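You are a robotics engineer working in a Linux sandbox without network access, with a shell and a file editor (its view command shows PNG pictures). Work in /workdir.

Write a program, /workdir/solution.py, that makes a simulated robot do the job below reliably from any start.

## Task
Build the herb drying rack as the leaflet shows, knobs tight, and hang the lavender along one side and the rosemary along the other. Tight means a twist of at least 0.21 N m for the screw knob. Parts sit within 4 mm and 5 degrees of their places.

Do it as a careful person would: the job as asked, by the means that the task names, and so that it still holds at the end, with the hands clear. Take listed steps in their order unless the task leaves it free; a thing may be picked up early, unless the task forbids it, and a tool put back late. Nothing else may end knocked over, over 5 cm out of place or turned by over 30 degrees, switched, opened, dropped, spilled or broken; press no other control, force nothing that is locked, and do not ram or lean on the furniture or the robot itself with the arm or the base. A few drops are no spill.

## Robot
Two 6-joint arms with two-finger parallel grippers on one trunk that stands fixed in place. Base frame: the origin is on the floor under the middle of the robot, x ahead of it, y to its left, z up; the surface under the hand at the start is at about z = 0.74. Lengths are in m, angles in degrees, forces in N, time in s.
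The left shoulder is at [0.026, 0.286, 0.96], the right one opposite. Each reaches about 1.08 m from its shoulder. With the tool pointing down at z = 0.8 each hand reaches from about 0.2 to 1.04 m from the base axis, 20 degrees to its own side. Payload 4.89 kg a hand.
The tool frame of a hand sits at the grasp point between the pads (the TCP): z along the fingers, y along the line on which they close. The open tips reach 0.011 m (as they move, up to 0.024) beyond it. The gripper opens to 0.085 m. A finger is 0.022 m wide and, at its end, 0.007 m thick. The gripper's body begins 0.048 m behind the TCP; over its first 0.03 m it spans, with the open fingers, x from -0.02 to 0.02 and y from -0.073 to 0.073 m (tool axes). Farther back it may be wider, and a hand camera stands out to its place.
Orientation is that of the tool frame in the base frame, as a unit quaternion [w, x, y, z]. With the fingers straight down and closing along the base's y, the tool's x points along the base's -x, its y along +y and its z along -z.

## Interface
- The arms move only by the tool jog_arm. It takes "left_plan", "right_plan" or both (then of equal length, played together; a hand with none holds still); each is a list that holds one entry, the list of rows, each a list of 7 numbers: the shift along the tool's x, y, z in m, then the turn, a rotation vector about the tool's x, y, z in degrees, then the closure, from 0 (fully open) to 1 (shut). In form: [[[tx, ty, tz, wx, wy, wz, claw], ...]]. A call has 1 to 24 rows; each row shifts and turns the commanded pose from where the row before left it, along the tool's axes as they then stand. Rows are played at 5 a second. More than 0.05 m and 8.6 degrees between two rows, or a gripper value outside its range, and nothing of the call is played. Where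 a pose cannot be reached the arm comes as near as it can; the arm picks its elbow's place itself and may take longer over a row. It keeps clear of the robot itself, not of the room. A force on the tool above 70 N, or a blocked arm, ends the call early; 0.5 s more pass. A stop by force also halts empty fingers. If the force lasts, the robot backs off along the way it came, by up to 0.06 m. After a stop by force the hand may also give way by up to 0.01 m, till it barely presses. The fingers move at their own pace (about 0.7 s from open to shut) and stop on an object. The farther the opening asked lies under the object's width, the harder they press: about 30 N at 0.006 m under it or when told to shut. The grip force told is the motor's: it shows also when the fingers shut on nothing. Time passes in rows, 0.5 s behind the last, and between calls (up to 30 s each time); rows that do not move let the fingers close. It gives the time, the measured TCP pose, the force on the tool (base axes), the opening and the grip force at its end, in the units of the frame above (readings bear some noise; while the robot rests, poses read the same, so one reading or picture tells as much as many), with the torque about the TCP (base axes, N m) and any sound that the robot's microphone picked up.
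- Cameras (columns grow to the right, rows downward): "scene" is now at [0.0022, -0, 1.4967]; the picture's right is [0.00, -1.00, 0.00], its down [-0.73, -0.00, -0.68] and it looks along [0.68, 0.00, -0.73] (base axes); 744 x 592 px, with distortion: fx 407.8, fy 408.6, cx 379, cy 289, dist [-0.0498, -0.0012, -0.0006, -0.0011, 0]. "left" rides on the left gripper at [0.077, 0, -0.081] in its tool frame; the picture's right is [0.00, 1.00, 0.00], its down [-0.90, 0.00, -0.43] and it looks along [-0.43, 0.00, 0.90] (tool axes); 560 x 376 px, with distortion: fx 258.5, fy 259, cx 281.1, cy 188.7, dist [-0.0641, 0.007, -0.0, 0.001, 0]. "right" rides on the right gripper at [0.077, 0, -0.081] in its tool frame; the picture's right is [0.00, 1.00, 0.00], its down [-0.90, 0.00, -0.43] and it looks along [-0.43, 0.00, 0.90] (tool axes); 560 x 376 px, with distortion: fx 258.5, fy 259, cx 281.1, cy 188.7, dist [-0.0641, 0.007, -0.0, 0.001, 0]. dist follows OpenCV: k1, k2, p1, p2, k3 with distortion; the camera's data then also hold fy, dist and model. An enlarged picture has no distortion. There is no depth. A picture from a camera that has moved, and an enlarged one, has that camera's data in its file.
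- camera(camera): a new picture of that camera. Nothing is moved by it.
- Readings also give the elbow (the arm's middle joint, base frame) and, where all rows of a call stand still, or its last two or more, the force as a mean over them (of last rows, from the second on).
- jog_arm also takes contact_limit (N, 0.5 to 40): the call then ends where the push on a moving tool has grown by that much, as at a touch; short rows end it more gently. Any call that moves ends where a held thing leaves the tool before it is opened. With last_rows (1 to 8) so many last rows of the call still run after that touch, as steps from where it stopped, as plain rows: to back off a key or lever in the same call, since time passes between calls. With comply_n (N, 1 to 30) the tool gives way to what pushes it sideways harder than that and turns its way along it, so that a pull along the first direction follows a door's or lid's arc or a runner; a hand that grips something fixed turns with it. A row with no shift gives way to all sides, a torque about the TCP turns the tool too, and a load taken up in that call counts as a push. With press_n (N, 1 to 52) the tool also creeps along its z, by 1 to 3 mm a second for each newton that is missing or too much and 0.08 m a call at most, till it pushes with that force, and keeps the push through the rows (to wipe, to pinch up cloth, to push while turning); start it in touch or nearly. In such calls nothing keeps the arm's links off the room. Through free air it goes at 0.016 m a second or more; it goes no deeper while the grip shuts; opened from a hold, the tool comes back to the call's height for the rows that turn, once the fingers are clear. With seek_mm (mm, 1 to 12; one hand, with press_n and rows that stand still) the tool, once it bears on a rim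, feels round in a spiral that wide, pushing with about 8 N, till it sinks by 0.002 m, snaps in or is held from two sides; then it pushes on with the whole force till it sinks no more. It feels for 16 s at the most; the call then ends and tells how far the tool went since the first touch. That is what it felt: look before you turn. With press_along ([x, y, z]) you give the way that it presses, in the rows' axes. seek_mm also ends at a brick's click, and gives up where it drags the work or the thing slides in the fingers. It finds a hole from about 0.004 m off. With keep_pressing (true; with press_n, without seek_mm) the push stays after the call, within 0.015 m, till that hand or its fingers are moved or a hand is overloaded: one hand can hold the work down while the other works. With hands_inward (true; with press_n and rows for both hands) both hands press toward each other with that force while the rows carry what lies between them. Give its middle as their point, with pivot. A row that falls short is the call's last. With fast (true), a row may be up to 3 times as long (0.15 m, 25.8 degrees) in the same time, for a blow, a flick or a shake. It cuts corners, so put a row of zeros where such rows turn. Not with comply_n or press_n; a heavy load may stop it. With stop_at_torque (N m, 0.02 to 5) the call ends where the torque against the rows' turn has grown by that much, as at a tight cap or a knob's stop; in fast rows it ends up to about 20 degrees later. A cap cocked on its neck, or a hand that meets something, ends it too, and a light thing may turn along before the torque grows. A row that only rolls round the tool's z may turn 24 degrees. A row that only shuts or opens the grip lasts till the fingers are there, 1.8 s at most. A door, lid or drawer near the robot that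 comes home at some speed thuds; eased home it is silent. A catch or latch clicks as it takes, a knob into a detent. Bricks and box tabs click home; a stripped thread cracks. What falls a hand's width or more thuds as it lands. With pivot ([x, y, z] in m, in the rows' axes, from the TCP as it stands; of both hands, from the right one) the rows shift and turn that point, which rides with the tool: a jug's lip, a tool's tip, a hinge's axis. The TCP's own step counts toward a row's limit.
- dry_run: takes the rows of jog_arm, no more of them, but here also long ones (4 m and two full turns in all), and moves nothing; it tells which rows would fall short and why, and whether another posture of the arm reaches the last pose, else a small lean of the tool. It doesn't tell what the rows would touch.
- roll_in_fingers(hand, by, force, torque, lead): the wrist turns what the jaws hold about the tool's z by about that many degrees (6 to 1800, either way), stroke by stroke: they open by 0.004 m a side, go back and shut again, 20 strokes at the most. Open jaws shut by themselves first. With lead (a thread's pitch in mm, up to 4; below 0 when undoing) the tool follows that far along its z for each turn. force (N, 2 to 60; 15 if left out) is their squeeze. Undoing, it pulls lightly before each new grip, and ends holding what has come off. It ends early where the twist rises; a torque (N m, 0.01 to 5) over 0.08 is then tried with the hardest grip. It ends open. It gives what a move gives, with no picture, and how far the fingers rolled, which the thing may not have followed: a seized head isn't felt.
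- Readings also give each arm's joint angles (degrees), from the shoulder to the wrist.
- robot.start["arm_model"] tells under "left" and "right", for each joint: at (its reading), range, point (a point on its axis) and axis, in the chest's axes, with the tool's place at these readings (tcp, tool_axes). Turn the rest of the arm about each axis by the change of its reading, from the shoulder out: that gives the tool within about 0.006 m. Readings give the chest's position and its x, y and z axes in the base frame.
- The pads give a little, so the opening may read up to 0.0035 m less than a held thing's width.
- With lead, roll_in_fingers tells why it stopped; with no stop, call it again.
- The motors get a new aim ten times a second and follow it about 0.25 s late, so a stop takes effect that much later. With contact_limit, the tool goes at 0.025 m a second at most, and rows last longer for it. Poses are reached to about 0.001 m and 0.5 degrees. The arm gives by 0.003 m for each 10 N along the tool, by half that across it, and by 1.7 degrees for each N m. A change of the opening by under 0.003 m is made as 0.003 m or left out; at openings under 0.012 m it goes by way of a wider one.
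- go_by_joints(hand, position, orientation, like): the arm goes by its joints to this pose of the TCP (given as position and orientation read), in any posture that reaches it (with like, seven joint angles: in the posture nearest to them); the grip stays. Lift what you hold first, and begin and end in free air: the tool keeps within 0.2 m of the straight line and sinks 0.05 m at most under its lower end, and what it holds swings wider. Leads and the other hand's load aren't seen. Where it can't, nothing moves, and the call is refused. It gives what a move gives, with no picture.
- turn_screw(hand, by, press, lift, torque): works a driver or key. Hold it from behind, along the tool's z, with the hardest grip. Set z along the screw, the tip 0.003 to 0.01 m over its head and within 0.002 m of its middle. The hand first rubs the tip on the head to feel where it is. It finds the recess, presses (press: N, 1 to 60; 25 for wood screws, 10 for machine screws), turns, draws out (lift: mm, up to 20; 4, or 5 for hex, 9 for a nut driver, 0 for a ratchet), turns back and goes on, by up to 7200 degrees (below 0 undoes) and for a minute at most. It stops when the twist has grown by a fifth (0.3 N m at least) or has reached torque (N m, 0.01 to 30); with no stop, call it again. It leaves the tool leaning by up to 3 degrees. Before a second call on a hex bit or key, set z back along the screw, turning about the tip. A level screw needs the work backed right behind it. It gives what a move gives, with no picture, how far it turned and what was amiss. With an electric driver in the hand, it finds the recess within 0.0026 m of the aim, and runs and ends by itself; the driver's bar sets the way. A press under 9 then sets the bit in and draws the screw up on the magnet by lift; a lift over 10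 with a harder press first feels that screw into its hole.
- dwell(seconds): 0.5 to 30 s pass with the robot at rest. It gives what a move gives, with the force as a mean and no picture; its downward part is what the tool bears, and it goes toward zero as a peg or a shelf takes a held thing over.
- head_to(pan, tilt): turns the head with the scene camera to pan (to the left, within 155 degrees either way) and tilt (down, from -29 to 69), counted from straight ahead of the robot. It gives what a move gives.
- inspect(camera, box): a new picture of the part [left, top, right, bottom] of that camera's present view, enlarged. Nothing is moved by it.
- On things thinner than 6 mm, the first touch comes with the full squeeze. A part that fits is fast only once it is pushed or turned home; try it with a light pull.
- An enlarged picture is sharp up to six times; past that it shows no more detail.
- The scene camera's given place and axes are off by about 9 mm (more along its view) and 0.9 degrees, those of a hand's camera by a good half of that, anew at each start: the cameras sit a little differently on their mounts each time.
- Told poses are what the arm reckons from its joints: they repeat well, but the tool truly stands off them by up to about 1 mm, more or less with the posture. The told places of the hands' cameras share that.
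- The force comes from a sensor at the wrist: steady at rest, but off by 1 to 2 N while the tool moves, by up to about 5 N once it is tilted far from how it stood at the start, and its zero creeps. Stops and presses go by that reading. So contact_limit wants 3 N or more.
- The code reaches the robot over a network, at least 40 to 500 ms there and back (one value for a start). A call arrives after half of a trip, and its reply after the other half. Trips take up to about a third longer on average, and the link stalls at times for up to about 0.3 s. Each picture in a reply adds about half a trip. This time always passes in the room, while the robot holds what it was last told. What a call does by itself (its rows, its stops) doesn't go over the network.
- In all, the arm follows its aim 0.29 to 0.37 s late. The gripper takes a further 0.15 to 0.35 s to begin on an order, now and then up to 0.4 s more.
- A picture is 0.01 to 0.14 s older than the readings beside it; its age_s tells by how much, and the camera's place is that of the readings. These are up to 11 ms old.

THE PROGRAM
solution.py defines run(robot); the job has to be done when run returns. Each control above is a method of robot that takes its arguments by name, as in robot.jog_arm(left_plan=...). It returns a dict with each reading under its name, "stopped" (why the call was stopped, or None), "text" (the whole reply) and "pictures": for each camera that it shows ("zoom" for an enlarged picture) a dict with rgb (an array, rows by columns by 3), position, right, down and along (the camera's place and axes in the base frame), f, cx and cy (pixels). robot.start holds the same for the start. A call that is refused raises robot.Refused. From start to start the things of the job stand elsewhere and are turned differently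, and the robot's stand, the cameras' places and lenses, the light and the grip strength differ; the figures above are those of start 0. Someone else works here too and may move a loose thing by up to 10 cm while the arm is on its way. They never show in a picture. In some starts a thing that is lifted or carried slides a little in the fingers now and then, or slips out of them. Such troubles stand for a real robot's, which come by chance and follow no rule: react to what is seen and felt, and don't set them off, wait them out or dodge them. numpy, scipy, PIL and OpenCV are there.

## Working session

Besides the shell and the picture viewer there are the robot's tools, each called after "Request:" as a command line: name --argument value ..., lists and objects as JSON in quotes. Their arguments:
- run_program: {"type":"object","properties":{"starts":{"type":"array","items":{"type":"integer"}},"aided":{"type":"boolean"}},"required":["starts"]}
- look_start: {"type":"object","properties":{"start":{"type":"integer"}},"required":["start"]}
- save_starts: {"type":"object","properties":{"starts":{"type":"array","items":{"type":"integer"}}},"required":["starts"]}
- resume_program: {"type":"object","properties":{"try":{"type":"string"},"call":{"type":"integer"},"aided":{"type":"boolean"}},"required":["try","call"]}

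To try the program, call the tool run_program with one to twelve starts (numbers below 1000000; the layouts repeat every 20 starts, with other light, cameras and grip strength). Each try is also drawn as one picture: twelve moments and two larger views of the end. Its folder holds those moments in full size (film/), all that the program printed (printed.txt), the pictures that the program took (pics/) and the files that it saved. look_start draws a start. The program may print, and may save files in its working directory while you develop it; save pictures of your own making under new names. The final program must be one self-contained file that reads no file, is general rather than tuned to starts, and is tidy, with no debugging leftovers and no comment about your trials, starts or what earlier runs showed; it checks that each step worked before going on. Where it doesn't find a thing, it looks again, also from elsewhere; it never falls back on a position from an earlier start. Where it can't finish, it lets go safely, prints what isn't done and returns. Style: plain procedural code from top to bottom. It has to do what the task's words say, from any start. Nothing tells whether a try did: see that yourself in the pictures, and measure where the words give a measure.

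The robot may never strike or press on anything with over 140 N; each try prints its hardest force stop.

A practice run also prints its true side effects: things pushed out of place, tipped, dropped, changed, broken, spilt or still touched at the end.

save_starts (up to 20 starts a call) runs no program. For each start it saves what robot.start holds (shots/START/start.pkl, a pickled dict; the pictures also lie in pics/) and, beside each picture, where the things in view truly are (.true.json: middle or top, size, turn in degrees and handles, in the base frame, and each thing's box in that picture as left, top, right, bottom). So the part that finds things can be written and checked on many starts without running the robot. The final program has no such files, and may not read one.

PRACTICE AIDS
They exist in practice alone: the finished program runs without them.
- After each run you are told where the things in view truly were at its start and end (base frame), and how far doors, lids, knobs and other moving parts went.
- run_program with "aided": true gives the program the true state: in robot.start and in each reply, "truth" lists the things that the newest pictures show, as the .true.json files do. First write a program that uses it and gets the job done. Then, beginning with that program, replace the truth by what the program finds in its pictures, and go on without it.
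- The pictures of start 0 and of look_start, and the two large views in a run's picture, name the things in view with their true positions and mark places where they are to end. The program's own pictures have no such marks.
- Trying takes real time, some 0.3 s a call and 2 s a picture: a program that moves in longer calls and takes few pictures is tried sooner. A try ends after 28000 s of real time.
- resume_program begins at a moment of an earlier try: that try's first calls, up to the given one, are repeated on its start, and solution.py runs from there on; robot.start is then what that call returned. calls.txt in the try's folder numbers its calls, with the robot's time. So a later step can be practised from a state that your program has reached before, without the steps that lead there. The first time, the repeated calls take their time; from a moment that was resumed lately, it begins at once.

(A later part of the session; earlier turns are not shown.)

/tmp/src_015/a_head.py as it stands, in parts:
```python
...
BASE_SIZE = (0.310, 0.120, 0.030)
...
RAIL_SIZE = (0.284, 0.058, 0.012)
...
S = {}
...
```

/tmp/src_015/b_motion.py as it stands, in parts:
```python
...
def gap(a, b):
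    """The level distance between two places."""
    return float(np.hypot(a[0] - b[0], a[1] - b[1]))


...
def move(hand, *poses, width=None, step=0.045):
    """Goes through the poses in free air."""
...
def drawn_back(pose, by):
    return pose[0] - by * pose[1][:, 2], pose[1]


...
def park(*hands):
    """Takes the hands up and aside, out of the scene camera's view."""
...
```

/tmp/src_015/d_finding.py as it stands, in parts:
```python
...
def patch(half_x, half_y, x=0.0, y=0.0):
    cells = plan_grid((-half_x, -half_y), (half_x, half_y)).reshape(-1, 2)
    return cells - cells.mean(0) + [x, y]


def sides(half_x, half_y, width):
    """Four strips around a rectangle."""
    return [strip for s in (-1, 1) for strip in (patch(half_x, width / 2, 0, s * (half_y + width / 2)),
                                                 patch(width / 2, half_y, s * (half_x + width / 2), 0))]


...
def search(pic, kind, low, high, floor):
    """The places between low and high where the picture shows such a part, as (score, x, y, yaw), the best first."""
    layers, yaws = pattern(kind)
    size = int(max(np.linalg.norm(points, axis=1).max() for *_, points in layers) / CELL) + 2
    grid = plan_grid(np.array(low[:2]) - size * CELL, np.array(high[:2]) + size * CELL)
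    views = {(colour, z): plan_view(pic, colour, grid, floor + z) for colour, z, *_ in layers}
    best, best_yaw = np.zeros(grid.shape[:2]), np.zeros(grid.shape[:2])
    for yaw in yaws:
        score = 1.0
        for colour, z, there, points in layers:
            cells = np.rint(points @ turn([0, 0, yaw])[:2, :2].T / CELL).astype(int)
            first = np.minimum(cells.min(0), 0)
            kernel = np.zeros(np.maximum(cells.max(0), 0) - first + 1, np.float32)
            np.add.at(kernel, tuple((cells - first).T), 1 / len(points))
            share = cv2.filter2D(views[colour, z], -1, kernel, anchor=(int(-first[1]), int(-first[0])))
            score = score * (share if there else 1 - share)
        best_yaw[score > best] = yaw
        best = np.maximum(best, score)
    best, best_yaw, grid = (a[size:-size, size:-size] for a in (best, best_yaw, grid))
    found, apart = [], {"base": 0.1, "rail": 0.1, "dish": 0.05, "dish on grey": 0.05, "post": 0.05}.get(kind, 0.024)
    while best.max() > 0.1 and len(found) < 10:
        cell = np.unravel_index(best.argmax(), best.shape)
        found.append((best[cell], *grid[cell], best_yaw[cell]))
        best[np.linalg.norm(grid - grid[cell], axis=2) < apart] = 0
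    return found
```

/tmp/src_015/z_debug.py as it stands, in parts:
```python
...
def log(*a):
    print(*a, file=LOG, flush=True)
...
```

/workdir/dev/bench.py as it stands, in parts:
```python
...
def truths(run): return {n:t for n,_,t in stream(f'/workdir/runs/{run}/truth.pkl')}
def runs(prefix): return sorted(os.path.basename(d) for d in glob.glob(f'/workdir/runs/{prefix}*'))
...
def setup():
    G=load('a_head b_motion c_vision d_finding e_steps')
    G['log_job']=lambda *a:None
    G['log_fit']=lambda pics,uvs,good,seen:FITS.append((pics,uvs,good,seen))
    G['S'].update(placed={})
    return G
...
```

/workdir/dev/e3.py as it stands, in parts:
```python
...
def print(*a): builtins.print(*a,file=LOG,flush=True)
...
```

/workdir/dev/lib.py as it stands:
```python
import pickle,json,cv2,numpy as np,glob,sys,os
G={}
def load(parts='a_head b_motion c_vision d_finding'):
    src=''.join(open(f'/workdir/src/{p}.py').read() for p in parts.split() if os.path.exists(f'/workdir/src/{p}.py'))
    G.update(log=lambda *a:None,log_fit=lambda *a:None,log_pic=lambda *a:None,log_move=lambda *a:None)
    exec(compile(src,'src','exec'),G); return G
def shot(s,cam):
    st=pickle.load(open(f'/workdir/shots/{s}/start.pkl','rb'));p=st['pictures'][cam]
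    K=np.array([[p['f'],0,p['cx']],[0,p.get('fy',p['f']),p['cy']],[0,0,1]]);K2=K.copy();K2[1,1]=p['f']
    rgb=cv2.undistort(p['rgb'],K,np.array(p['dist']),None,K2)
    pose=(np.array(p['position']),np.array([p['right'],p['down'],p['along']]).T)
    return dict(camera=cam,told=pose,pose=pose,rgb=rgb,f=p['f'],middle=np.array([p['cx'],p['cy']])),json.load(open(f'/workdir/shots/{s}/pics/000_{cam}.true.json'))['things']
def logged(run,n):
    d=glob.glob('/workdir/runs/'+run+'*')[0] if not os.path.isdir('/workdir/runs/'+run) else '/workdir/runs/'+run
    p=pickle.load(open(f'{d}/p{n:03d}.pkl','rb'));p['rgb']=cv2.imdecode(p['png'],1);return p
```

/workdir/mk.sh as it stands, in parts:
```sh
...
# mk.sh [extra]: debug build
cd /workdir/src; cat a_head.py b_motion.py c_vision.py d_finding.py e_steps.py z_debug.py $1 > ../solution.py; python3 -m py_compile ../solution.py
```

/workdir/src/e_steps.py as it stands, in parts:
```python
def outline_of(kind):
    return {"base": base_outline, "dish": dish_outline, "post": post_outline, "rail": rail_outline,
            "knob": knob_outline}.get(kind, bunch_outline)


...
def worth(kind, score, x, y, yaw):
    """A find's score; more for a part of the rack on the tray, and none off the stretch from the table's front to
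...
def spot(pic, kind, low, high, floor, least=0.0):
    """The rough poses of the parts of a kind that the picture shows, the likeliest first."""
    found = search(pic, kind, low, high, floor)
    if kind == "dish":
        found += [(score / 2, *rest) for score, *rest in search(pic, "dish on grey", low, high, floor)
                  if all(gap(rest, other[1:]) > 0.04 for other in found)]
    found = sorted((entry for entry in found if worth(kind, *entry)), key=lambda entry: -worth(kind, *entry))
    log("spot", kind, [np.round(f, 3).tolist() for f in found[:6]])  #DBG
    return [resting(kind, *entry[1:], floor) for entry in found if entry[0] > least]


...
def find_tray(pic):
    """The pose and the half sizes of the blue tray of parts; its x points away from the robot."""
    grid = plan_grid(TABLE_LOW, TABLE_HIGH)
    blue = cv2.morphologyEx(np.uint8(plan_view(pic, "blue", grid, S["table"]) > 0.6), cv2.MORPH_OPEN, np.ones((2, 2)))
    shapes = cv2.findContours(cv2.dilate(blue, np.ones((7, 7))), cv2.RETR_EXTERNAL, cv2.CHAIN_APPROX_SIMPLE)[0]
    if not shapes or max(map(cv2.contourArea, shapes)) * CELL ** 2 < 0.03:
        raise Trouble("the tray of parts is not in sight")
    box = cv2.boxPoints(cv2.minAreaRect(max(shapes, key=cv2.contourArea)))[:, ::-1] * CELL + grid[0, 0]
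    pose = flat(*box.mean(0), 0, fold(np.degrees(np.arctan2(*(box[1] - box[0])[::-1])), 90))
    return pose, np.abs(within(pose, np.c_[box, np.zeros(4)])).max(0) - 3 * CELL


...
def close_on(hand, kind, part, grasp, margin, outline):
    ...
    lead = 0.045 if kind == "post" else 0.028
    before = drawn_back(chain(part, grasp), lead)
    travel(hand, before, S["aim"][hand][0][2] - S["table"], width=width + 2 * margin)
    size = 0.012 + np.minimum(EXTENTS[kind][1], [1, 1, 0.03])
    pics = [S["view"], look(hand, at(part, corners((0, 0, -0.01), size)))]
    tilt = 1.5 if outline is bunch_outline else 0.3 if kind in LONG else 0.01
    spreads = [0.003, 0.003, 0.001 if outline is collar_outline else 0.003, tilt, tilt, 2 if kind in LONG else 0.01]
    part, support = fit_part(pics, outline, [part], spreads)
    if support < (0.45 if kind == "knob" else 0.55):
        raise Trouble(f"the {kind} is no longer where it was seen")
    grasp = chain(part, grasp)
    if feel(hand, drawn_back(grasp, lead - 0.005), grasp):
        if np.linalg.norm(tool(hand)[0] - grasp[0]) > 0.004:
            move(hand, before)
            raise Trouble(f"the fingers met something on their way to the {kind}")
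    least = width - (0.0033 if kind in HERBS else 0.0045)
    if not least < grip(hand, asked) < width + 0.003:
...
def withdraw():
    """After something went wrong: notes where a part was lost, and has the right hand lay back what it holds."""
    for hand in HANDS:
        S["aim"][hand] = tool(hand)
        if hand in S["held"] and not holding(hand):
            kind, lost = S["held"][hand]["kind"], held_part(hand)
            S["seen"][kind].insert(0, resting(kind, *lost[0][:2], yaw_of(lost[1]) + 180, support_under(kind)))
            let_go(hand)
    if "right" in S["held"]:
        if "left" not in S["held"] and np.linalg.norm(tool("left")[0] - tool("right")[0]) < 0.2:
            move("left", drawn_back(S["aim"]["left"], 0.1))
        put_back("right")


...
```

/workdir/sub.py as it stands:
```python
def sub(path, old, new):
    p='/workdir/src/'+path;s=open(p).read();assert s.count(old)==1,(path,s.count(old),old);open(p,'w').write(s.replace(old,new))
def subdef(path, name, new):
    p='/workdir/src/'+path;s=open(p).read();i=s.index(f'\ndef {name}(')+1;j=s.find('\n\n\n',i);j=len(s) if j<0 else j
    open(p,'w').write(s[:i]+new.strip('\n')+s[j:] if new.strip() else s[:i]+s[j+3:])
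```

View /tmp/a.png

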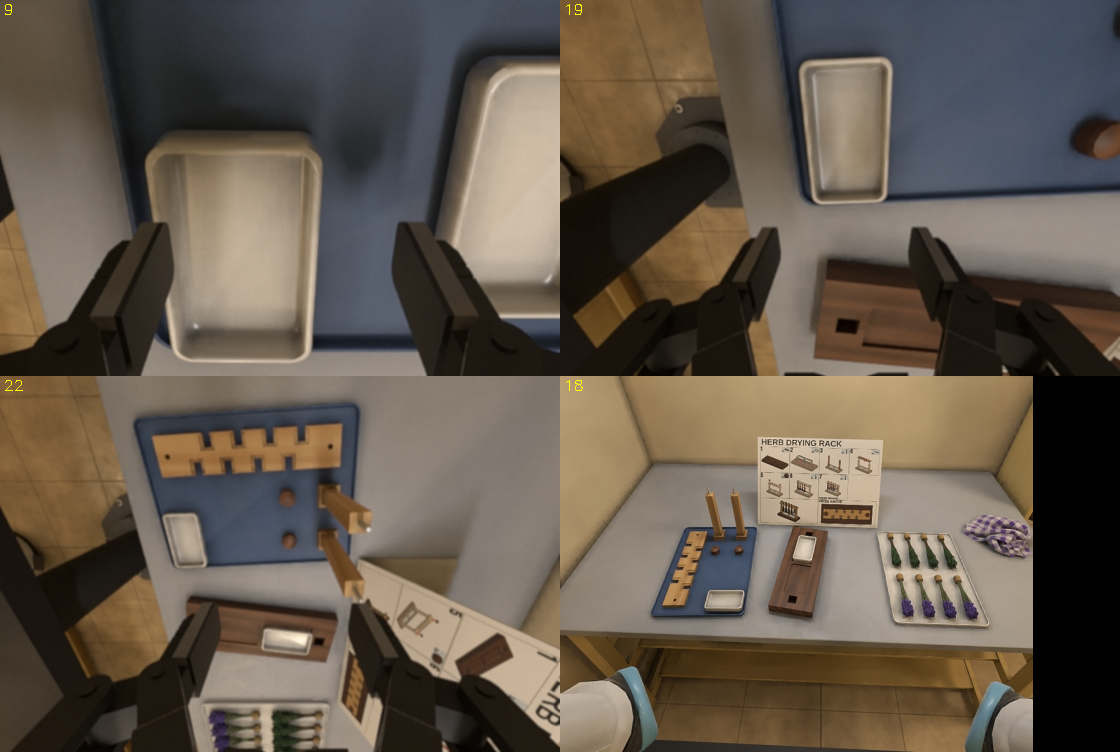

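```bash
cd /workdir; cat dev/bench.py; cat dev/t16.py; cd dev; python3 t16.py 015
```

```text
"""Offline replay of logged fits."""
import pickle,cv2,numpy as np,sys,glob,os
sys.path.insert(0,'/workdir/dev')
from lib import *
def stream(f):
    out=[]
    if not os.path.exists(f): return out
    with open(f,'rb') as h:
        while True:
            try: out.append(pickle.load(h))
            except EOFError: return out
def jobs(run): return stream(f'/workdir/runs/{run}/jobs.pkl')
def truths(run): return {n:t for n,_,t in stream(f'/workdir/runs/{run}/truth.pkl')}
def runs(prefix): return sorted(os.path.basename(d) for d in glob.glob(f'/workdir/runs/{prefix}*'))
FITS=[]
def setup():
    G=load('a_head b_motion c_vision d_finding e_steps')
    G['log_job']=lambda *a:None
    G['log_fit']=lambda pics,uvs,good,seen:FITS.append((pics,uvs,good,seen))
    G['S'].update(placed={})
    return G
def draw(pic,fit=None,k=0,scale=1.5):
    im=cv2.resize(pic['rgb'][...,::-1],None,fx=scale,fy=scale)
    if fit:
        pics,uvs,good,seen=fit; o=sum(len(u) for u in uvs[:k])
        for q,a,b in zip(uvs[k][:,0],good[o:],seen[o:]):
            q=(q+.5)*scale-.5
            if np.abs(q).max()<3000: cv2.circle(im,(int(q[0]*16),int(q[1]*16)),26,(0,255,0) if a else (0,0,255) if b else (255,160,0),-1,cv2.LINE_AA,4)
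    return im
def mont(ims,cols,f='/tmp/a.png'):
    ims=list(ims)
    while len(ims)%cols: ims.append(0*ims[0])
    cv2.imwrite(f,np.vstack([np.hstack(ims[i:i+cols]) for i in range(0,len(ims),cols)]))
from bench import *
np.set_printoptions(suppress=True,linewidth=200)
for r in runs(sys.argv[1]):
    known=[];T=stream(f'/workdir/runs/{r}/truth.pkl');out=[]
    for n,t,things in T:
        for th in things:
            if 'centre' not in th: continue
            c=np.array(th['centre']);k=th['name']
            d=[(np.linalg.norm(c-o),c-o) for kk,o in known if kk==k]
            if n>1 and d and min(x[0] for x in d)>0.003 and (c[2]<0.765 or ('post' in k and c[2]<0.8495)):
                out.append(f"{n}:{k.split()[-1] if 'bunch' not in k else k[:3]}{(min(d,key=lambda x:x[0])[1]*1e3).round().astype(int)}")
            if not d or min(x[0] for x in d)>0.003: known.append((k,c))
    print(r[-7:],' '.join(out[:9]))
start41 
start42 
start43 
start44 7:base[  0 119   0]
start46 7:base[-108   20    0]
start47 
start48 7:base[-1 99  0]
start49 9:dish[-14 -26   0]
start50 8:base[-58  -2   0] 32:rail[-21 -23   0]
start51 
start52 
start53 
```

```bash
cd /workdir; for s in 46 47 48 50 53; do echo "--- $s"; grep -n -B7 -A1 TROUBLE runs/015_start$s/log.txt | grep -v -- '-pic' | sed -e "s/; the commanded pose.*//" -e 's/_outline//' -e 's/  */ /g' | cut -c1-190; done
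```

```text
--- 46
248- t=599 r p=[ 698.5 -391.9 853.3] z=[-0.1 -0. ] yaw=-0.0 F=[-0.1, -0.2, 0.8] T=[ 0.03 -0.01 0.02] w=39.9 g=0 
250-spot lavender [[0.784, 0.703, -0.333, 180.0], [0.757, 0.703, -0.278, 180.0], [0.68, 0.703, -0.39, 180.0]]
251-FIT [38] bunch sup=0.81 m=13 at=[ 698.8 -388.9 750.5] yaw=179.0 d=[-1.7 -1.1 -3.6] [-1. 0.3 -0. ] err=[-4.1 -0.7 -2.1] tilt=93
252- t=602 r p=[ 679.2 -388.4 796.9] z=[-2.7 0.1] yaw=-1.1 F=[0.1, 0.3, 1.0] T=[-0.04 0. 0.03] w=31.9 g=0 
254-FIT [38, 39] bunch sup=0.52 m=9 at=[ 700.2 -388.6 749.7] yaw=178.4 d=[-0.7 -0.4 1.4] [-0.6 -0.1 -0. ] err=[-2.7 0.4 -2.8] tilt=93
255:TROUBLE the lavender is no longer where it was seen
256-== lavender (1, -0.0615) 1 601.9
--- 47
210- t=385 l p=[743.3 287.4 822.9] z=[-0. -0.1] yaw=0.0 F=[-0.4, 0.9, 1.1] T=[-0.13 -0.07 0.02] w=44.9 g=0 
212-spot knob [[0.996, 0.692, 0.285, 0.0], [0.15, 0.767, 0.33, 0.0], [0.175, 0.767, 0.242, 0.0]]
213-FIT [34] knob sup=0.96 m=12 at=[692.2 284.3 762.3] yaw=-0.0 d=[-0.3 -0.7 -0.6] [ 0. 0.1 -0. ] err=[-1.8 -0.7 -2.2] tilt=0
214- t=388 l p=[692.6 284.1 796.8] z=[-0. -0.3] yaw=-45.1 F=[0.3, 0.2, 1.6] T=[-0.03 0.04 0.03] w=36.8 g=0 
216-FIT [34, 35] knob sup=0.40 m=1 at=[692.9 285.5 761.5] yaw=-45.0 d=[-0.3 1.3 -0.8] [-0. -0. 0.] err=[-1.1 0.5 -3. ] tilt=0
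217:TROUBLE the knob is no longer where it was seen
218-== knob 1 1 387.9
219- t=393 l p=[741.7 283.6 822.8] z=[-0.1 0.3] yaw=0.2 F=[0.3, 0.7, 1.7] T=[-0.09 0.04 0.03] w=36.8 g=0 
221-spot knob [[0.994, 0.692, 0.284, 0.0], [0.16, 0.765, 0.319, 0.0], [0.178, 0.765, 0.247, 0.0], [0.103, 0.715, 0.232, 0.0]]
222-FIT [36] knob sup=0.98 m=15 at=[692.6 284.3 762.1] yaw=-0.0 d=[ 0.4 0. -0.9] [-0. -0. -0.] err=[-1.4 -0.7 -2.4] tilt=0
223- t=397 l p=[692.1 282.8 798.2] z=[ 0.1 -0.2] yaw=-74.8 F=[0.1, 0.6, 1.4] T=[-0.07 0.01 0.02] w=36.8 g=0 
225-FIT [36, 37] knob sup=0.42 m=-1 at=[693.6 285.8 761.6] yaw=-75.0 d=[-1.1 1.3 -0.5] [-0. -0. 0.] err=[-0.4 0.8 -2.9] tilt=0
226:TROUBLE the knob is no longer where it was seen
227-== knob 1 2 396.6
228- t=402 l p=[742.8 284.2 821.9] z=[-0.3 0.4] yaw=-0.3 F=[0.2, 0.5, 1.4] T=[-0.07 0.03 0.02] w=36.8 g=0 
230-spot knob [[0.998, 0.693, 0.284, 0.0], [0.162, 0.763, 0.317, 0.0], [0.179, 0.763, 0.247, 0.0], [0.115, 0.715, 0.237, 0.0]]
231-FIT [38] knob sup=0.96 m=14 at=[692.5 284.4 762. ] yaw=-0.0 d=[-0. 0.1 -0.9] [-0. -0. -0.] err=[-1.5 -0.6 -2.5] tilt=0
232- t=406 l p=[690.9 282.6 797.6] z=[0. 0.1] yaw=-60.1 F=[-0.3, 0.4, 0.8] T=[-0.06 -0.05 0.02] w=36.8 g=0 
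234-FIT [38, 39] knob sup=0.43 m=3 at=[692.6 284.5 761.9] yaw=-60.0 d=[-0. 0.1 -0.1] [ 0. -0. 0.] err=[-1.4 -0.5 -2.6] tilt=0
235:TROUBLE the knob is no longer where it was seen
236-== knob 1 3 405.7
--
610- t=976 l p=[649.8 161.4 971.9] z=[ 0.3 -0.1] yaw=4.4 F=[0.6, 0.5, 1.2] T=[-0.07 0.09 0. ] w=27.6 g=0 
611- t=977 l p=[ 650.9 161.5 1007.3] z=[-0.3 -0.2] yaw=3.9 F=[1.1, 0.6, 0.9] T=[-0.07 0.16 0. ] w=39.6 g=0 
613- t=979 l p=[ 710.8 165.8 1007. ] z=[-0.1 -0. ] yaw=4.1 F=[0.1, 0.0, 1.7] T=[0. 0.01 0.01] w=39.6 g=0 
615-FIT [107, 108] collar sup=0.85 m=7 at=[647.8 161.5 956. ] yaw=4.1 d=[-2.8 0.4 -1.1] [-0.6 0.2 -0. ] err=[-1.3 -1.2 -6. ] tilt=0
616-confirm rosemary (-1, 0.0825) [-2.8 0.4 -1.1] [-0.6 0.2 -0. ] 0.85
617:TROUBLE the rosemary does not sit in its place
618-== rosemary (-1, 0.0825) 1 979.0
--- 48
96-FIT [16] post sup=0.94 m=14 at=[796.6 218.4 929.6] yaw=4.4 d=[ 1.6 0.9 -0.3] [-0.4 0. 4.4] err=[ 0.5 -1.2 0.6] tilt=0
97- t=139 l p=[796.3 218.1 965.2] z=[0.1 0.2] yaw=4.7 F=[0.1, 1.0, 0.2] T=[-0.15 0.01 0. ] w=40.0 g=0 
99-FIT [16, 17] post sup=0.82 m=13 at=[797.1 218.6 928.2] yaw=6.0 d=[ 0.5 0.2 -1.4] [-0.1 0. 1.6] err=[ 1. -0.6 -0.8] tilt=0
100- t=143 l p=[797.3 217.9 917.9] z=[0. 0.] yaw=5.9 F=[-0.5, 0.2, 0.2] T=[-0.02 -0.08 0.02] w=40.0 g=0 {'contact_limit': 4.0} 
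101- t=145 l p=[797.3 217.9 917.6] z=[ 0. -0.1] yaw=5.9 F=[-0.5, 0.1, 0.2] T=[-0.04 -0.09 0.01] w=22.1 g=27 
102- t=146 l p=[796.9 218.8 957.9] z=[ 0. -0.1] yaw=5.9 F=[-0.1, 0.6, -1.1] T=[-0.08 -0.02 0. ] w=5.6 g=25 ['stopped in row 2 (left hand): the held thing left the tool
103:TROUBLE the left hand was stopped: stopped in row 2 (left hand): the held thing left the tool
104-== post 1 1 146.0
--- 50
216- t=236 l p=[793.6 516.5 884. ] z=[ 0. -0.1] yaw=0.2 F=[0.0, -0.3, 0.0] T=[0.04 0.01 0.01] w=39.9 g=0 
218-spot rail [[0.294, 0.78, 0.515, 0.0], [0.103, 0.895, 0.477, 96.0]]
219-FIT [31] rail sup=0.98 m=20 at=[773.1 513.6 755.5] yaw=0.1 d=[-6.9 -1.4 0.6] [0.1 0.3 0.1] err=[-1. -0.4 -0.5] tilt=0
220- t=240 l p=[772.8 513.1 792.7] z=[ 0. -0.] yaw=0.3 F=[0.0, -0.3, -0.3] T=[ 0.04 -0.01 0. ] w=67.2 g=0 
222-FIT [31, 32] rail sup=0.19 m=5 at=[773.1 513.6 755.4] yaw=0.1 d=[-0. -0. -0.] [-0. 0.1 0. ] err=[20.1 22.6 -0.6] tilt=0
223:TROUBLE the rail is no longer where it was seen
224-== rail 0 1 239.6
--- 53
324- t=665 r p=[ 681.2 -200.5 1019.6] z=[ 0.2 40.7] yaw=90.0 F=[-2.6, 1.3, -0.7] T=[-0.15 -0.25 -0.34] w=18.4 g=8 
325- t=668 l p=[ 744.8 -140.7 1054.9] z=[ 0.1 -40.4] yaw=-0.2 F=[0.9, 2.5, -1.7] T=[-0.4 0.09 -0.09] w=40.5 g=0 
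327-FIT [56] collar sup=0.93 m=9 at=[ 680.9 -174.2 1023.2] yaw=0.0 d=[-0.3 -1.8 0.1] [-0. -0. 0.] err=[-1.1 -3.1 -3.8] tilt=45
328- t=670 l p=[ 679.7 -143.1 1052.9] z=[ 0.1 -40.4] yaw=-0.3 F=[0.6, 2.2, -1.7] T=[-0.37 0.05 -0.06] w=31.2 g=0 
330-FIT [56, 57] collar sup=0.54 m=10 at=[ 681.4 -173.4 1023.2] yaw=0.0 d=[0.5 0.5 0.6] [ 0. -0. 0.] err=[-0.6 -2.3 -3.7] tilt=45
331:TROUBLE the lavender is no longer where it was seen
332-== lavender (1, 0.0345) 1 670.1
--
398- t=752 r p=[ 680.8 -200.7 1019. ] z=[-0. 40.5] yaw=89.7 F=[-2.9, 1.3, 0.0] T=[-0.21 -0.27 -0.37] w=18.1 g=8 
399- t=755 l p=[ 745.6 -141. 1053.7] z=[ -0.2 -40.5] yaw=-0.1 F=[0.5, 1.6, -1.3] T=[-0.29 0.05 -0.04] w=40.5 g=0 
401-FIT [68] collar sup=1.00 m=12 at=[ 681.4 -174.8 1021.5] yaw=-0.0 d=[ 0.4 -0.7 -0. ] [-0. 0. -0.] err=[ 1.4 -3.7 -4.4] tilt=45
402- t=757 l p=[ 681.3 -144.3 1052.1] z=[ -0.3 -40.4] yaw=-0.1 F=[0.1, 2.3, -1.3] T=[-0.36 0.01 -0.01] w=31.5 g=0 
404-FIT [68, 69] collar sup=0.50 m=7 at=[ 681.5 -173.7 1021.9] yaw=0.0 d=[0.1 0.5 1.1] [ 0. -0. 0.] err=[ 1.5 -2.6 -4. ] tilt=45
405:TROUBLE the lavender is no longer where it was seen
406-== lavender (1, 0.0825) 1 756.9
407- t=759 l p=[ 681. -72.9 1122.2] z=[ -0.3 -40.4] yaw=-0.1 F=[0.4, 2.3, -2.2] T=[-0.44 0.03 -0.04] w=31.5 g=0 
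408- t=763 r p=[ 673.2 -146.4 941.6] z=[-2.3 0.1] yaw=-1.9 F=[-0.5, -0.5, -0.1] T=[ 0.08 -0.09 -0.03] w=18.1 g=8 ['right hand out of reach, approached as far as the arm can: row 17 (row 17: 
409:TROUBLE the right hand fell short of its goal
410-== lavender (1, 0.0825) 2 763.1
```

```bash
cd /workdir; python3 dev/ov.py /workdir/runs/015_start47 2 35 39; cp /tmp/a.png /tmp/a1.png; python3 dev/ov.py /workdir/runs/015_start53 2 57 69; cp /tmp/a.png /tmp/a2.png; python3 dev/ov.py /workdir/runs/015_start46 2 38 39; python3 -c "
import cv2,numpy as np
cv2.imwrite('/tmp/a.png',np.vstack([cv2.imread(f) for f in ('/tmp/a1.png','/tmp/a2.png','/tmp/a.png')]))"; grep -A3 'right hand out of reach' runs/015_start53/log.txt | cut -c1-400; grep -i 'row 17' runs/015_start53/calls.txt | cut -c1-600
```

```text
  t=763 r p=[ 673.2 -146.4  941.6] z=[-2.3  0.1] yaw=-1.9 F=[-0.5, -0.5, -0.1] T=[ 0.08 -0.09 -0.03] w=18.1 g=8  ['right hand out of reach, approached as far as the arm can: row 17 (row 17: the arm would meet the other arm; s']
TROUBLE the right hand fell short of its goal
== lavender (1, 0.0825) 2 763.1
  t=765 l p=[ 681.2   -3.  1192.5] z=[ -0.3 -40.4] yaw=-0.1 F=[0.0, 2.5, -1.4] T=[-0.39  0.    0.  ] w=31.5 g=0  
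```

View /tmp/a.png

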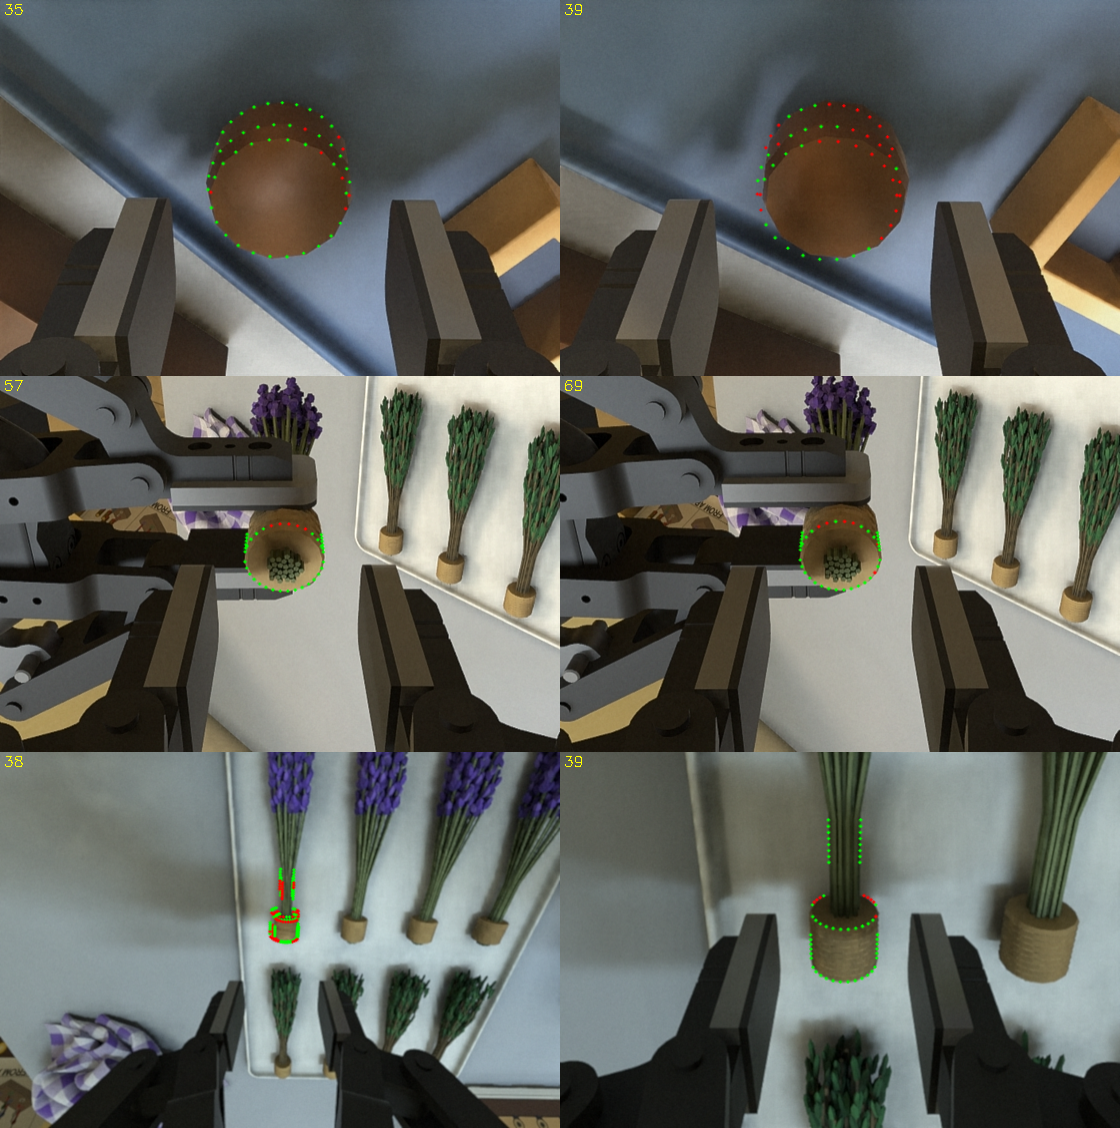

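```bash
cd /workdir/dev; cat lib.py; cat > t20.py <<'E'
# dish pattern evaluation on logged pictures
from bench import *
np.set_printoptions(suppress=True,linewidth=200)
G=setup();S=G['S'];patch,sides=G['patch'],G['sides']
old=G['pattern']
def pattern(kind):
    if kind=='A':
        return ([("pale", 0.012, True, patch(0.046, 0.025))]+[("edge", 0.016, True, strip) for strip in sides(0.048, 0.027, 0.003)]
          +[("edge",0.004,False,patch(0.03,0.01))]),range(0,180,6)
    if kind=='B':
        return ([("pale", 0.012, True, patch(0.046, 0.025))]+[("edge", 0.016, True, strip) for strip in sides(0.048, 0.027, 0.003)]
          +[("pale",0.012,False,np.concatenate(sides(0.053, 0.033, 0.007)))]),range(0,180,6)
    return old(kind)
G['pattern']=pattern
import re
for r in sys.argv[1:]:
    st=pickle.load(open(f'/workdir/runs/{r}/state_ready.pkl','rb'));S.update(st);S['placed']={}
    T=truths(r);L=open(f'/workdir/runs/{r}/log.txt').read().split('\n');n=0;seen=set()
    for l in L:
        if l.startswith('pic '): n=int(l.split()[1])
        if l.startswith('spot dish') and n not in seen and n>7:
            seen.add(n);pic=loadpic(r,n)
            dishes=[t for t in T.get(n,[]) if 'dish' in t['name'] and 'centre' in t]
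            out=[]
            for k in ('dish','dish on grey','A','B'):
                c=pic['pose'][0]
                low,high=(c-0.2,c+0.2) if c[2]<1.0 else (G['TABLE_LOW'],G['TABLE_HIGH'])
                f=G['search'](pic,k,low,high,S['table']+0.004)
                tr=[round(max([e[0] for e in f if np.hypot(e[1]-d['centre'][0],e[2]-d['centre'][1])<0.012],default=0),2) for d in dishes if d['centre'][2]<0.76]
                fa=max([e[0] for e in f if all(np.hypot(e[1]-d['centre'][0],e[2]-d['centre'][1])>0.012 for d in dishes)],default=0)
                out.append(f"{k}: {[float(x) for x in tr]} F{fa:.2f}")
            print(r[-2:],n,pic['camera'][0],round(c[2],2),' | '.join(out))
E
grep -n "def " lib.py
```

```text
import pickle,json,cv2,numpy as np,glob,sys,os
G={}
def load(parts='a_head b_motion c_vision d_finding'):
    src=''.join(open(f'/workdir/src/{p}.py').read() for p in parts.split() if os.path.exists(f'/workdir/src/{p}.py'))
    G.update(log=lambda *a:None,log_fit=lambda *a:None,log_pic=lambda *a:None,log_move=lambda *a:None)
    exec(compile(src,'src','exec'),G); return G
def shot(s,cam):
    st=pickle.load(open(f'/workdir/shots/{s}/start.pkl','rb'));p=st['pictures'][cam]
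    K=np.array([[p['f'],0,p['cx']],[0,p.get('fy',p['f']),p['cy']],[0,0,1]]);K2=K.copy();K2[1,1]=p['f']
    rgb=cv2.undistort(p['rgb'],K,np.array(p['dist']),None,K2)
    pose=(np.array(p['position']),np.array([p['right'],p['down'],p['along']]).T)
    return dict(camera=cam,told=pose,pose=pose,rgb=rgb,f=p['f'],middle=np.array([p['cx'],p['cy']])),json.load(open(f'/workdir/shots/{s}/pics/000_{cam}.true.json'))['things']
def logged(run,n):
    d=glob.glob('/workdir/runs/'+run+'*')[0] if not os.path.isdir('/workdir/runs/'+run) else '/workdir/runs/'+run
    p=pickle.load(open(f'{d}/p{n:03d}.pkl','rb'));p['rgb']=cv2.imdecode(p['png'],1);return p
3:def load(parts='a_head b_motion c_vision d_finding'):
7:def shot(s,cam):
13:def logged(run,n):
```

```bash
cd /workdir/dev; sed -i 's/loadpic(r,n)/logged(r,n)/' t20.py; timeout 550 python3 t20.py 015_start49 015_start41 015_start43 015_start47 015_start50 014_start43 015_start46 2>&1 | head -70
```

```text
49 8 l 0.92 dish: [0.94, 0.83] F0.24 | dish on grey: [0.43, 0.66] F0.24 | A: [0.9, 0.98] F0.36 | B: [0.99, 0.95] F0.44
49 10 l 0.92 dish: [0.11, 0.86] F0.21 | dish on grey: [0.49, 0.6] F0.21 | A: [0.92, 0.99] F0.61 | B: [0.76, 0.96] F0.31
49 11 l 0.92 dish: [0.0, 0.95] F0.14 | dish on grey: [0.59, 0.44] F0.16 | A: [0.79, 0.8] F0.45 | B: [0.56, 0.98] F0.39
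49 15 l 0.91 dish: [0.0] F0.20 | dish on grey: [0.0] F0.42 | A: [0.0] F0.41 | B: [0.0] F0.57
49 16 l 0.92 dish: [0.0] F0.18 | dish on grey: [0.0] F0.00 | A: [0.0] F0.11 | B: [0.0] F0.13
49 17 l 1.1 dish: [0.0] F0.24 | dish on grey: [0.0] F0.31 | A: [0.0] F0.53 | B: [0.0] F0.66
49 18 s 1.51 dish: [0.53] F0.38 | dish on grey: [0.0] F0.54 | A: [0.82] F0.99 | B: [0.85] F0.79
49 19 l 0.92 dish: [0.0] F0.24 | dish on grey: [0.74] F0.22 | A: [0.72] F0.34 | B: [0.78] F0.27
49 20 l 0.92 dish: [0.0] F0.25 | dish on grey: [0.54] F0.17 | A: [0.66] F0.27 | B: [0.79] F0.25
49 21 l 0.91 dish: [0.0] F0.20 | dish on grey: [0.0] F0.40 | A: [0.0] F0.40 | B: [0.0] F0.57
49 22 l 1.15 dish: [0.0] F0.19 | dish on grey: [0.6] F0.47 | A: [0.96] F0.45 | B: [0.57] F0.57
49 23 l 0.92 dish: [0.0] F0.24 | dish on grey: [0.78] F0.23 | A: [0.83] F0.31 | B: [0.76] F0.22
49 24 l 0.91 dish: [0.0] F0.22 | dish on grey: [0.0] F0.42 | A: [0.0] F0.40 | B: [0.0] F0.59
49 25 l 0.92 dish: [0.0] F0.14 | dish on grey: [0.0] F0.46 | A: [0.0] F0.40 | B: [0.0] F0.48
49 26 l 1.15 dish: [0.0] F0.19 | dish on grey: [0.0] F0.34 | A: [0.0] F0.48 | B: [0.0] F0.49
49 27 l 0.92 dish: [0.0] F0.19 | dish on grey: [0.0] F0.00 | A: [0.0] F0.17 | B: [0.0] F0.13
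49 28 l 0.92 dish: [0.0] F0.25 | dish on grey: [0.65] F0.13 | A: [0.92] F0.20 | B: [0.79] F0.17
49 29 l 0.92 dish: [0.0] F0.17 | dish on grey: [0.0] F0.00 | A: [0.0] F0.18 | B: [0.0] F0.12
49 30 r 1.16 dish: [0.0] F0.24 | dish on grey: [0.0] F0.49 | A: [0.0] F1.00 | B: [0.0] F0.63
49 31 l 0.92 dish: [0.0] F0.16 | dish on grey: [0.0] F0.00 | A: [0.0] F0.16 | B: [0.0] F0.00
49 32 l 0.9 dish: [0.0] F0.22 | dish on grey: [0.0] F0.40 | A: [0.0] F0.44 | B: [0.0] F0.59
49 33 l 0.92 dish: [0.0] F0.21 | dish on grey: [0.0] F0.45 | A: [0.0] F0.53 | B: [0.0] F0.53
49 34 r 1.16 dish: [0.0] F0.50 | dish on grey: [0.0] F0.51 | A: [0.0] F0.54 | B: [0.0] F0.46
49 35 l 0.89 dish: [0.0] F0.00 | dish on grey: [0.0] F0.37 | A: [0.0] F0.15 | B: [0.0] F0.12
41 8 l 0.92 dish: [0.98, 0.67] F0.18 | dish on grey: [0.37, 0.61] F0.17 | A: [0.78, 0.97] F0.32 | B: [0.99, 0.89] F0.33
41 9 l 0.92 dish: [0.98, 0.89] F0.23 | dish on grey: [0.41, 0.71] F0.14 | A: [0.89, 1.0] F0.31 | B: [0.99, 0.97] F0.32
41 13 l 0.92 dish: [0.99] F0.21 | dish on grey: [0.65] F0.16 | A: [0.54] F0.19 | B: [1.0] F0.31
41 14 l 0.92 dish: [0.97] F0.18 | dish on grey: [0.55] F0.13 | A: [0.82] F0.29 | B: [0.99] F0.33
43 11 l 0.92 dish: [0.98] F0.21 | dish on grey: [0.58] F0.19 | A: [0.81] F0.27 | B: [0.99] F0.39
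47 8 l 0.93 dish: [0.98, 0.8] F0.25 | dish on grey: [0.37, 0.77] F0.14 | A: [0.83, 0.99] F0.29 | B: [0.99, 0.94] F0.32
47 12 l 0.93 dish: [0.87] F0.19 | dish on grey: [0.56] F0.15 | A: [0.37] F0.14 | B: [0.96] F0.53
50 9 l 0.92 dish: [0.96, 0.84] F0.23 | dish on grey: [0.48, 0.62] F0.21 | A: [0.88, 0.97] F0.32 | B: [0.99, 0.95] F0.37
50 13 l 0.92 dish: [0.63] F0.24 | dish on grey: [0.31] F0.14 | A: [0.49] F0.22 | B: [0.68] F0.42
50 14 l 0.92 dish: [0.93] F0.17 | dish on grey: [0.47] F0.14 | A: [0.81] F0.31 | B: [0.97] F0.47
43 9 l 0.92 dish: [0.13, 0.56] F0.24 | dish on grey: [0.45, 0.43] F0.17 | A: [0.46, 1.0] F0.31 | B: [0.72, 0.86] F0.28
43 10 l 0.92 dish: [0.24, 0.76] F0.16 | dish on grey: [0.34, 0.35] F0.15 | A: [0.78, 0.84] F0.33 | B: [0.73, 0.92] F0.36
43 12 l 0.92 dish: [0.21, 0.75] F0.16 | dish on grey: [0.34, 0.36] F0.15 | A: [0.77, 0.84] F0.33 | B: [0.74, 0.92] F0.35
43 14 l 0.92 dish: [0.21, 0.72] F0.16 | dish on grey: [0.34, 0.34] F0.16 | A: [0.78, 0.84] F0.34 | B: [0.74, 0.91] F0.36
43 16 l 0.92 dish: [0.24, 0.74] F0.16 | dish on grey: [0.34, 0.37] F0.15 | A: [0.77, 0.83] F0.33 | B: [0.74, 0.92] F0.35
43 18 l 0.92 dish: [0.23, 0.74] F0.16 | dish on grey: [0.34, 0.35] F0.15 | A: [0.78, 0.85] F0.33 | B: [0.74, 0.91] F0.35
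43 20 l 0.92 dish: [0.22, 0.74] F0.16 | dish on grey: [0.33, 0.34] F0.15 | A: [0.78, 0.84] F0.34 | B: [0.73, 0.91] F0.35
43 22 l 0.92 dish: [0.19, 0.7] F0.16 | dish on grey: [0.34, 0.34] F0.16 | A: [0.81, 0.84] F0.30 | B: [0.73, 0.9] F0.36
43 24 l 0.92 dish: [0.24, 0.75] F0.15 | dish on grey: [0.33, 0.34] F0.16 | A: [0.79, 0.83] F0.32 | B: [0.73, 0.91] F0.35
43 26 l 0.92 dish: [0.22, 0.73] F0.16 | dish on grey: [0.33, 0.35] F0.16 | A: [0.78, 0.84] F0.33 | B: [0.73, 0.91] F0.35
46 8 l 0.92 dish: [0.98, 0.81] F0.23 | dish on grey: [0.48, 0.65] F0.17 | A: [0.92, 1.0] F0.41 | B: [0.99, 0.94] F0.34
46 12 l 0.92 dish: [0.96] F0.23 | dish on grey: [0.38] F0.19 | A: [0.64] F0.30 | B: [0.99] F0.47
```

```bash
cd /workdir; python3 - <<'E'
from sub import *
subdef('d_finding.py','pattern','''
def pattern(kind):
    """A part's looks, and the yaws to try.

    The looks are layers of (colour, height over the support, weight, points); at a weight under 0 the colour is absent.
    """
    if kind in ("base", "rail"):
        colour, (x, y, z) = ("brown", np.array(BASE_SIZE) / 2) if kind == "base" else ("wood", np.array(RAIL_SIZE) / 2)
        return ([(colour, z, 1, patch(x / 2, y, s * x / 2)) for s in (-1, 1)]
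                + [(colour, z, -1, strip) for strip in sides(x + z / 2, y + z / 2, 0.012)]), range(0, 180, 4)
    if kind == "dish":
        return ([("pale", 0.012, 1, patch(0.046, 0.025)), ("edge", 0.004, -0.4, patch(0.03, 0.01)),
                 ("pale", 0.012, -0.5, np.concatenate(sides(0.053, 0.033, 0.007)))]
                + [("edge", 0.016, 1, strip) for strip in sides(0.048, 0.027, 0.003)]), range(0, 180, 6)
    if kind == "knob":
        return ([("brown", 0.012, 1, patch(0.008, 0.008)), ("wood", 0.012, -1, patch(0.016, 0.016))]
                + [("brown", 0.012, -1, strip) for strip in sides(0.019, 0.019, 0.007)]), [0]
    if kind == "post":
        return ([("wood", z, 1, patch(0.008, 0.008)) for z in (0.01, 0.07, 0.13, 0.183)]
                + [("wood", z, -1, np.concatenate(sides(h, h, 0.007))) for z, h in ((0, 0.02), (0.186, 0.014))]), [0]
    head, other = ("purple", "green") if kind == "lavender" else ("green", "purple")
    return ([("wood", 0.01, 1, patch(0.008, 0.003, 0.009, s * 0.005)) for s in (-1, 1)]
            + [("wood", 0.01, -1, patch(0.004, 0.008, -0.008)), ("green", 0.01, -1, patch(0.005, 0.003, -0.011)),
               ("pale", 0.011, -1, patch(0.008, 0.002, 0.03)), ("pale", 0.012, -1, patch(0.03, 0.003, 0.07)),
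               ("wood", 0.01, -1, np.concatenate([patch(0.012, 0.003, 0.034, s * 0.01) for s in (-1, 1)])),
               (head, 0.014, 1, patch(0.014, 0.008, 0.112)),
               (other, 0.014, -1, patch(0.014, 0.008, 0.112))]), range(0, 360, 4)
''')
sub('d_finding.py','for colour, z, there, points in layers:','for colour, z, weight, points in layers:')
sub('d_finding.py','score = score * (share if there else 1 - share)','score = score * ((weight < 0) + weight * share)')
sub('d_finding.py','"dish": 0.05, "dish on grey": 0.05,','"dish": 0.05,')
sub('e_steps.py','''    found = search(pic, kind, low, high, floor)
    if kind == "dish":
        found += [(score / 2, *rest) for score, *rest in search(pic, "dish on grey", low, high, floor)
                  if all(gap(rest, other[1:]) > 0.04 for other in found)]
    found = sorted((entry for entry in found if worth(kind, *entry)), key=lambda entry: -worth(kind, *entry))
''','''    found = [entry for entry in search(pic, kind, low, high, floor) if worth(kind, *entry)]
    found.sort(key=lambda entry: -worth(kind, *entry))
''')
sub('e_steps.py','''    if support < (0.45 if kind == "knob" else 0.55):''','''    if support < 0.35:''')
sub('e_steps.py','''            move("left", drawn_back(S["aim"]["left"], 0.1))
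''','''            move("left", drawn_back(S["aim"]["left"], 0.1))
            park("left")
''')
E
cd dev; sed -i "s/for k in ('dish','dish on grey','A','B')/for k in ('dish',)/" t20.py;  timeout 550 python3 t20.py 015_start49 015_start41 015_start43 015_start47 015_start50 014_start43 015_start46 2>&1 | awk '{printf "%s ; ", $0; if (NR%3==0) print ""}'; ls *.py; grep -l "dish on grey" *.py
```

```text
49 8 l 0.92 dish: [0.94, 0.95] F0.44 ; 49 10 l 0.92 dish: [0.83, 0.95] F0.41 ; 49 11 l 0.92 dish: [0.69, 0.88] F0.32 ; 
49 15 l 0.91 dish: [0.0] F0.45 ; 49 16 l 0.92 dish: [0.0] F0.12 ; 49 17 l 1.1 dish: [0.0] F0.61 ; 
49 18 s 1.51 dish: [0.84] F0.89 ; 49 19 l 0.92 dish: [0.76] F0.34 ; 49 20 l 0.92 dish: [0.74] F0.25 ; 
49 21 l 0.91 dish: [0.0] F0.45 ; 49 22 l 1.15 dish: [0.76] F0.61 ; 49 23 l 0.92 dish: [0.8] F0.30 ; 
49 24 l 0.91 dish: [0.0] F0.47 ; 49 25 l 0.92 dish: [0.0] F0.43 ; 49 26 l 1.15 dish: [0.0] F0.41 ; 
49 27 l 0.92 dish: [0.0] F0.13 ; 49 28 l 0.92 dish: [0.86] F0.14 ; 49 29 l 0.92 dish: [0.0] F0.13 ; 
49 30 r 1.16 dish: [0.0] F0.81 ; 49 31 l 0.92 dish: [0.0] F0.12 ; 49 32 l 0.9 dish: [0.0] F0.46 ; 
49 33 l 0.92 dish: [0.0] F0.45 ; 49 34 r 1.16 dish: [0.0] F0.45 ; 49 35 l 0.89 dish: [0.0] F0.23 ; 
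41 8 l 0.92 dish: [0.88, 0.92] F0.30 ; 41 9 l 0.92 dish: [0.94, 0.96] F0.28 ; 41 13 l 0.92 dish: [0.78] F0.19 ; 
41 14 l 0.92 dish: [0.89] F0.18 ; 43 11 l 0.92 dish: [0.89] F0.28 ; 47 8 l 0.93 dish: [0.91, 0.95] F0.23 ; 
47 12 l 0.93 dish: [0.69] F0.19 ; 50 9 l 0.92 dish: [0.91, 0.95] F0.23 ; 50 13 l 0.92 dish: [0.6] F0.21 ; 
50 14 l 0.92 dish: [0.88] F0.23 ; 43 9 l 0.92 dish: [0.64, 0.92] F0.29 ; 43 10 l 0.92 dish: [0.77, 0.87] F0.26 ; 
43 12 l 0.92 dish: [0.77, 0.87] F0.25 ; 43 14 l 0.92 dish: [0.78, 0.87] F0.26 ; 43 16 l 0.92 dish: [0.77, 0.87] F0.25 ; 
43 18 l 0.92 dish: [0.78, 0.87] F0.26 ; 43 20 l 0.92 dish: [0.77, 0.87] F0.25 ; 43 22 l 0.92 dish: [0.78, 0.86] F0.27 ; 
43 24 l 0.92 dish: [0.78, 0.86] F0.25 ; 43 26 l 0.92 dish: [0.77, 0.86] F0.26 ; 46 8 l 0.92 dish: [0.94, 0.96] F0.37 ; 
46 12 l 0.92 dish: [0.83] F0.35 ; bench.py
cls.py
e1.py
e2.py
e3.py
kin.py
lib.py
m1.py
m2.py
m3.py
m4.py
m5.py
m6.py
mlib.py
names.py
ov.py
pm.py
t1.py
t10.py
t11.py
t12.py
t13.py
t14.py
t15.py
t16.py
t17.py
t18.py
t19.py
t2.py
t20.py
t3.py
t4.py
t5.py
t6.py
t7.py
t8.py
t9.py
v0.py
```

```bash
cd /workdir/dev; cat > t21.py <<'E'
# first survey: rank of the true parts among the finds
from bench import *
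np.set_printoptions(suppress=True,linewidth=200)
G=setup();S=G['S']
for r in sum([runs(p) for p in sys.argv[2:]],[]):
    if not os.path.exists(f'/workdir/runs/{r}/state_ready.pkl'): continue
    st=pickle.load(open(f'/workdir/runs/{r}/state_ready.pkl','rb'));S.update(st);S['placed']={}
    T=truths(r)
    if 1 not in T: continue
    pic=logged(r,1);pic['pose']=G['nudged'](pic['told'],S['error']['scene']);out=[]
    for k in sys.argv[1].split(','):
        things=[t for t in T[1] if k in t['name'] and 'centre' in t]
        f=[e for e in G['search'](pic,k,G['TABLE_LOW'],G['TABLE_HIGH'],S['table']+0.004) if G['worth'](k,*e)];f.sort(key=lambda e:-G['worth'](k,*e))
        out.append(' '.join(('T' if any(np.hypot(e[1]-t['centre'][0],e[2]-t['centre'][1])<0.015 for t in things) else 'f')+f"{G['worth'](k,*e):.2f}" for e in f[:5]))
    print(r,' | '.join(out))
E
python3 t21.py dish 015 014_start4
```

```text
015_start41 f1.76 f1.69 f0.53 f0.51 f0.51
015_start42 T1.84 T1.77 f0.50 f0.49 f0.47
015_start43 T1.81 T1.76 f0.51 f0.50 f0.48
015_start44 T1.79 T1.72 f0.45 f0.44 f0.42
015_start46 T1.67 T1.60 f0.47 f0.47 f0.44
015_start47 T1.80 T1.65 f0.50 f0.50 f0.48
015_start48 T1.73 T1.71 f0.44 f0.44 f0.44
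015_start49 T1.78 T1.72 f0.48 f0.46 f0.45
015_start50 T1.63 T1.60 f0.49 f0.48 f0.47
015_start51 T1.80 T1.72 f0.47 f0.45 f0.45
015_start52 T1.80 T1.66 f0.47 f0.45 f0.41
015_start53 T1.81 T1.68 f0.48 f0.48 f0.46
014_start41 f1.75 f1.69 f0.53 f0.51 f0.51
014_start42 T1.84 T1.77 f0.50 f0.48 f0.48
014_start43 T1.81 T1.76 f0.51 f0.49 f0.48
014_start44 T1.79 T1.72 f0.45 f0.44 f0.43
014_start46 T1.67 T1.60 f0.48 f0.47 f0.44
014_start47 T1.80 T1.65 f0.50 f0.50 f0.49
014_start48 T1.73 T1.71 f0.44 f0.44 f0.44
014_start49 T1.78 T1.72 f0.48 f0.45 f0.45
```

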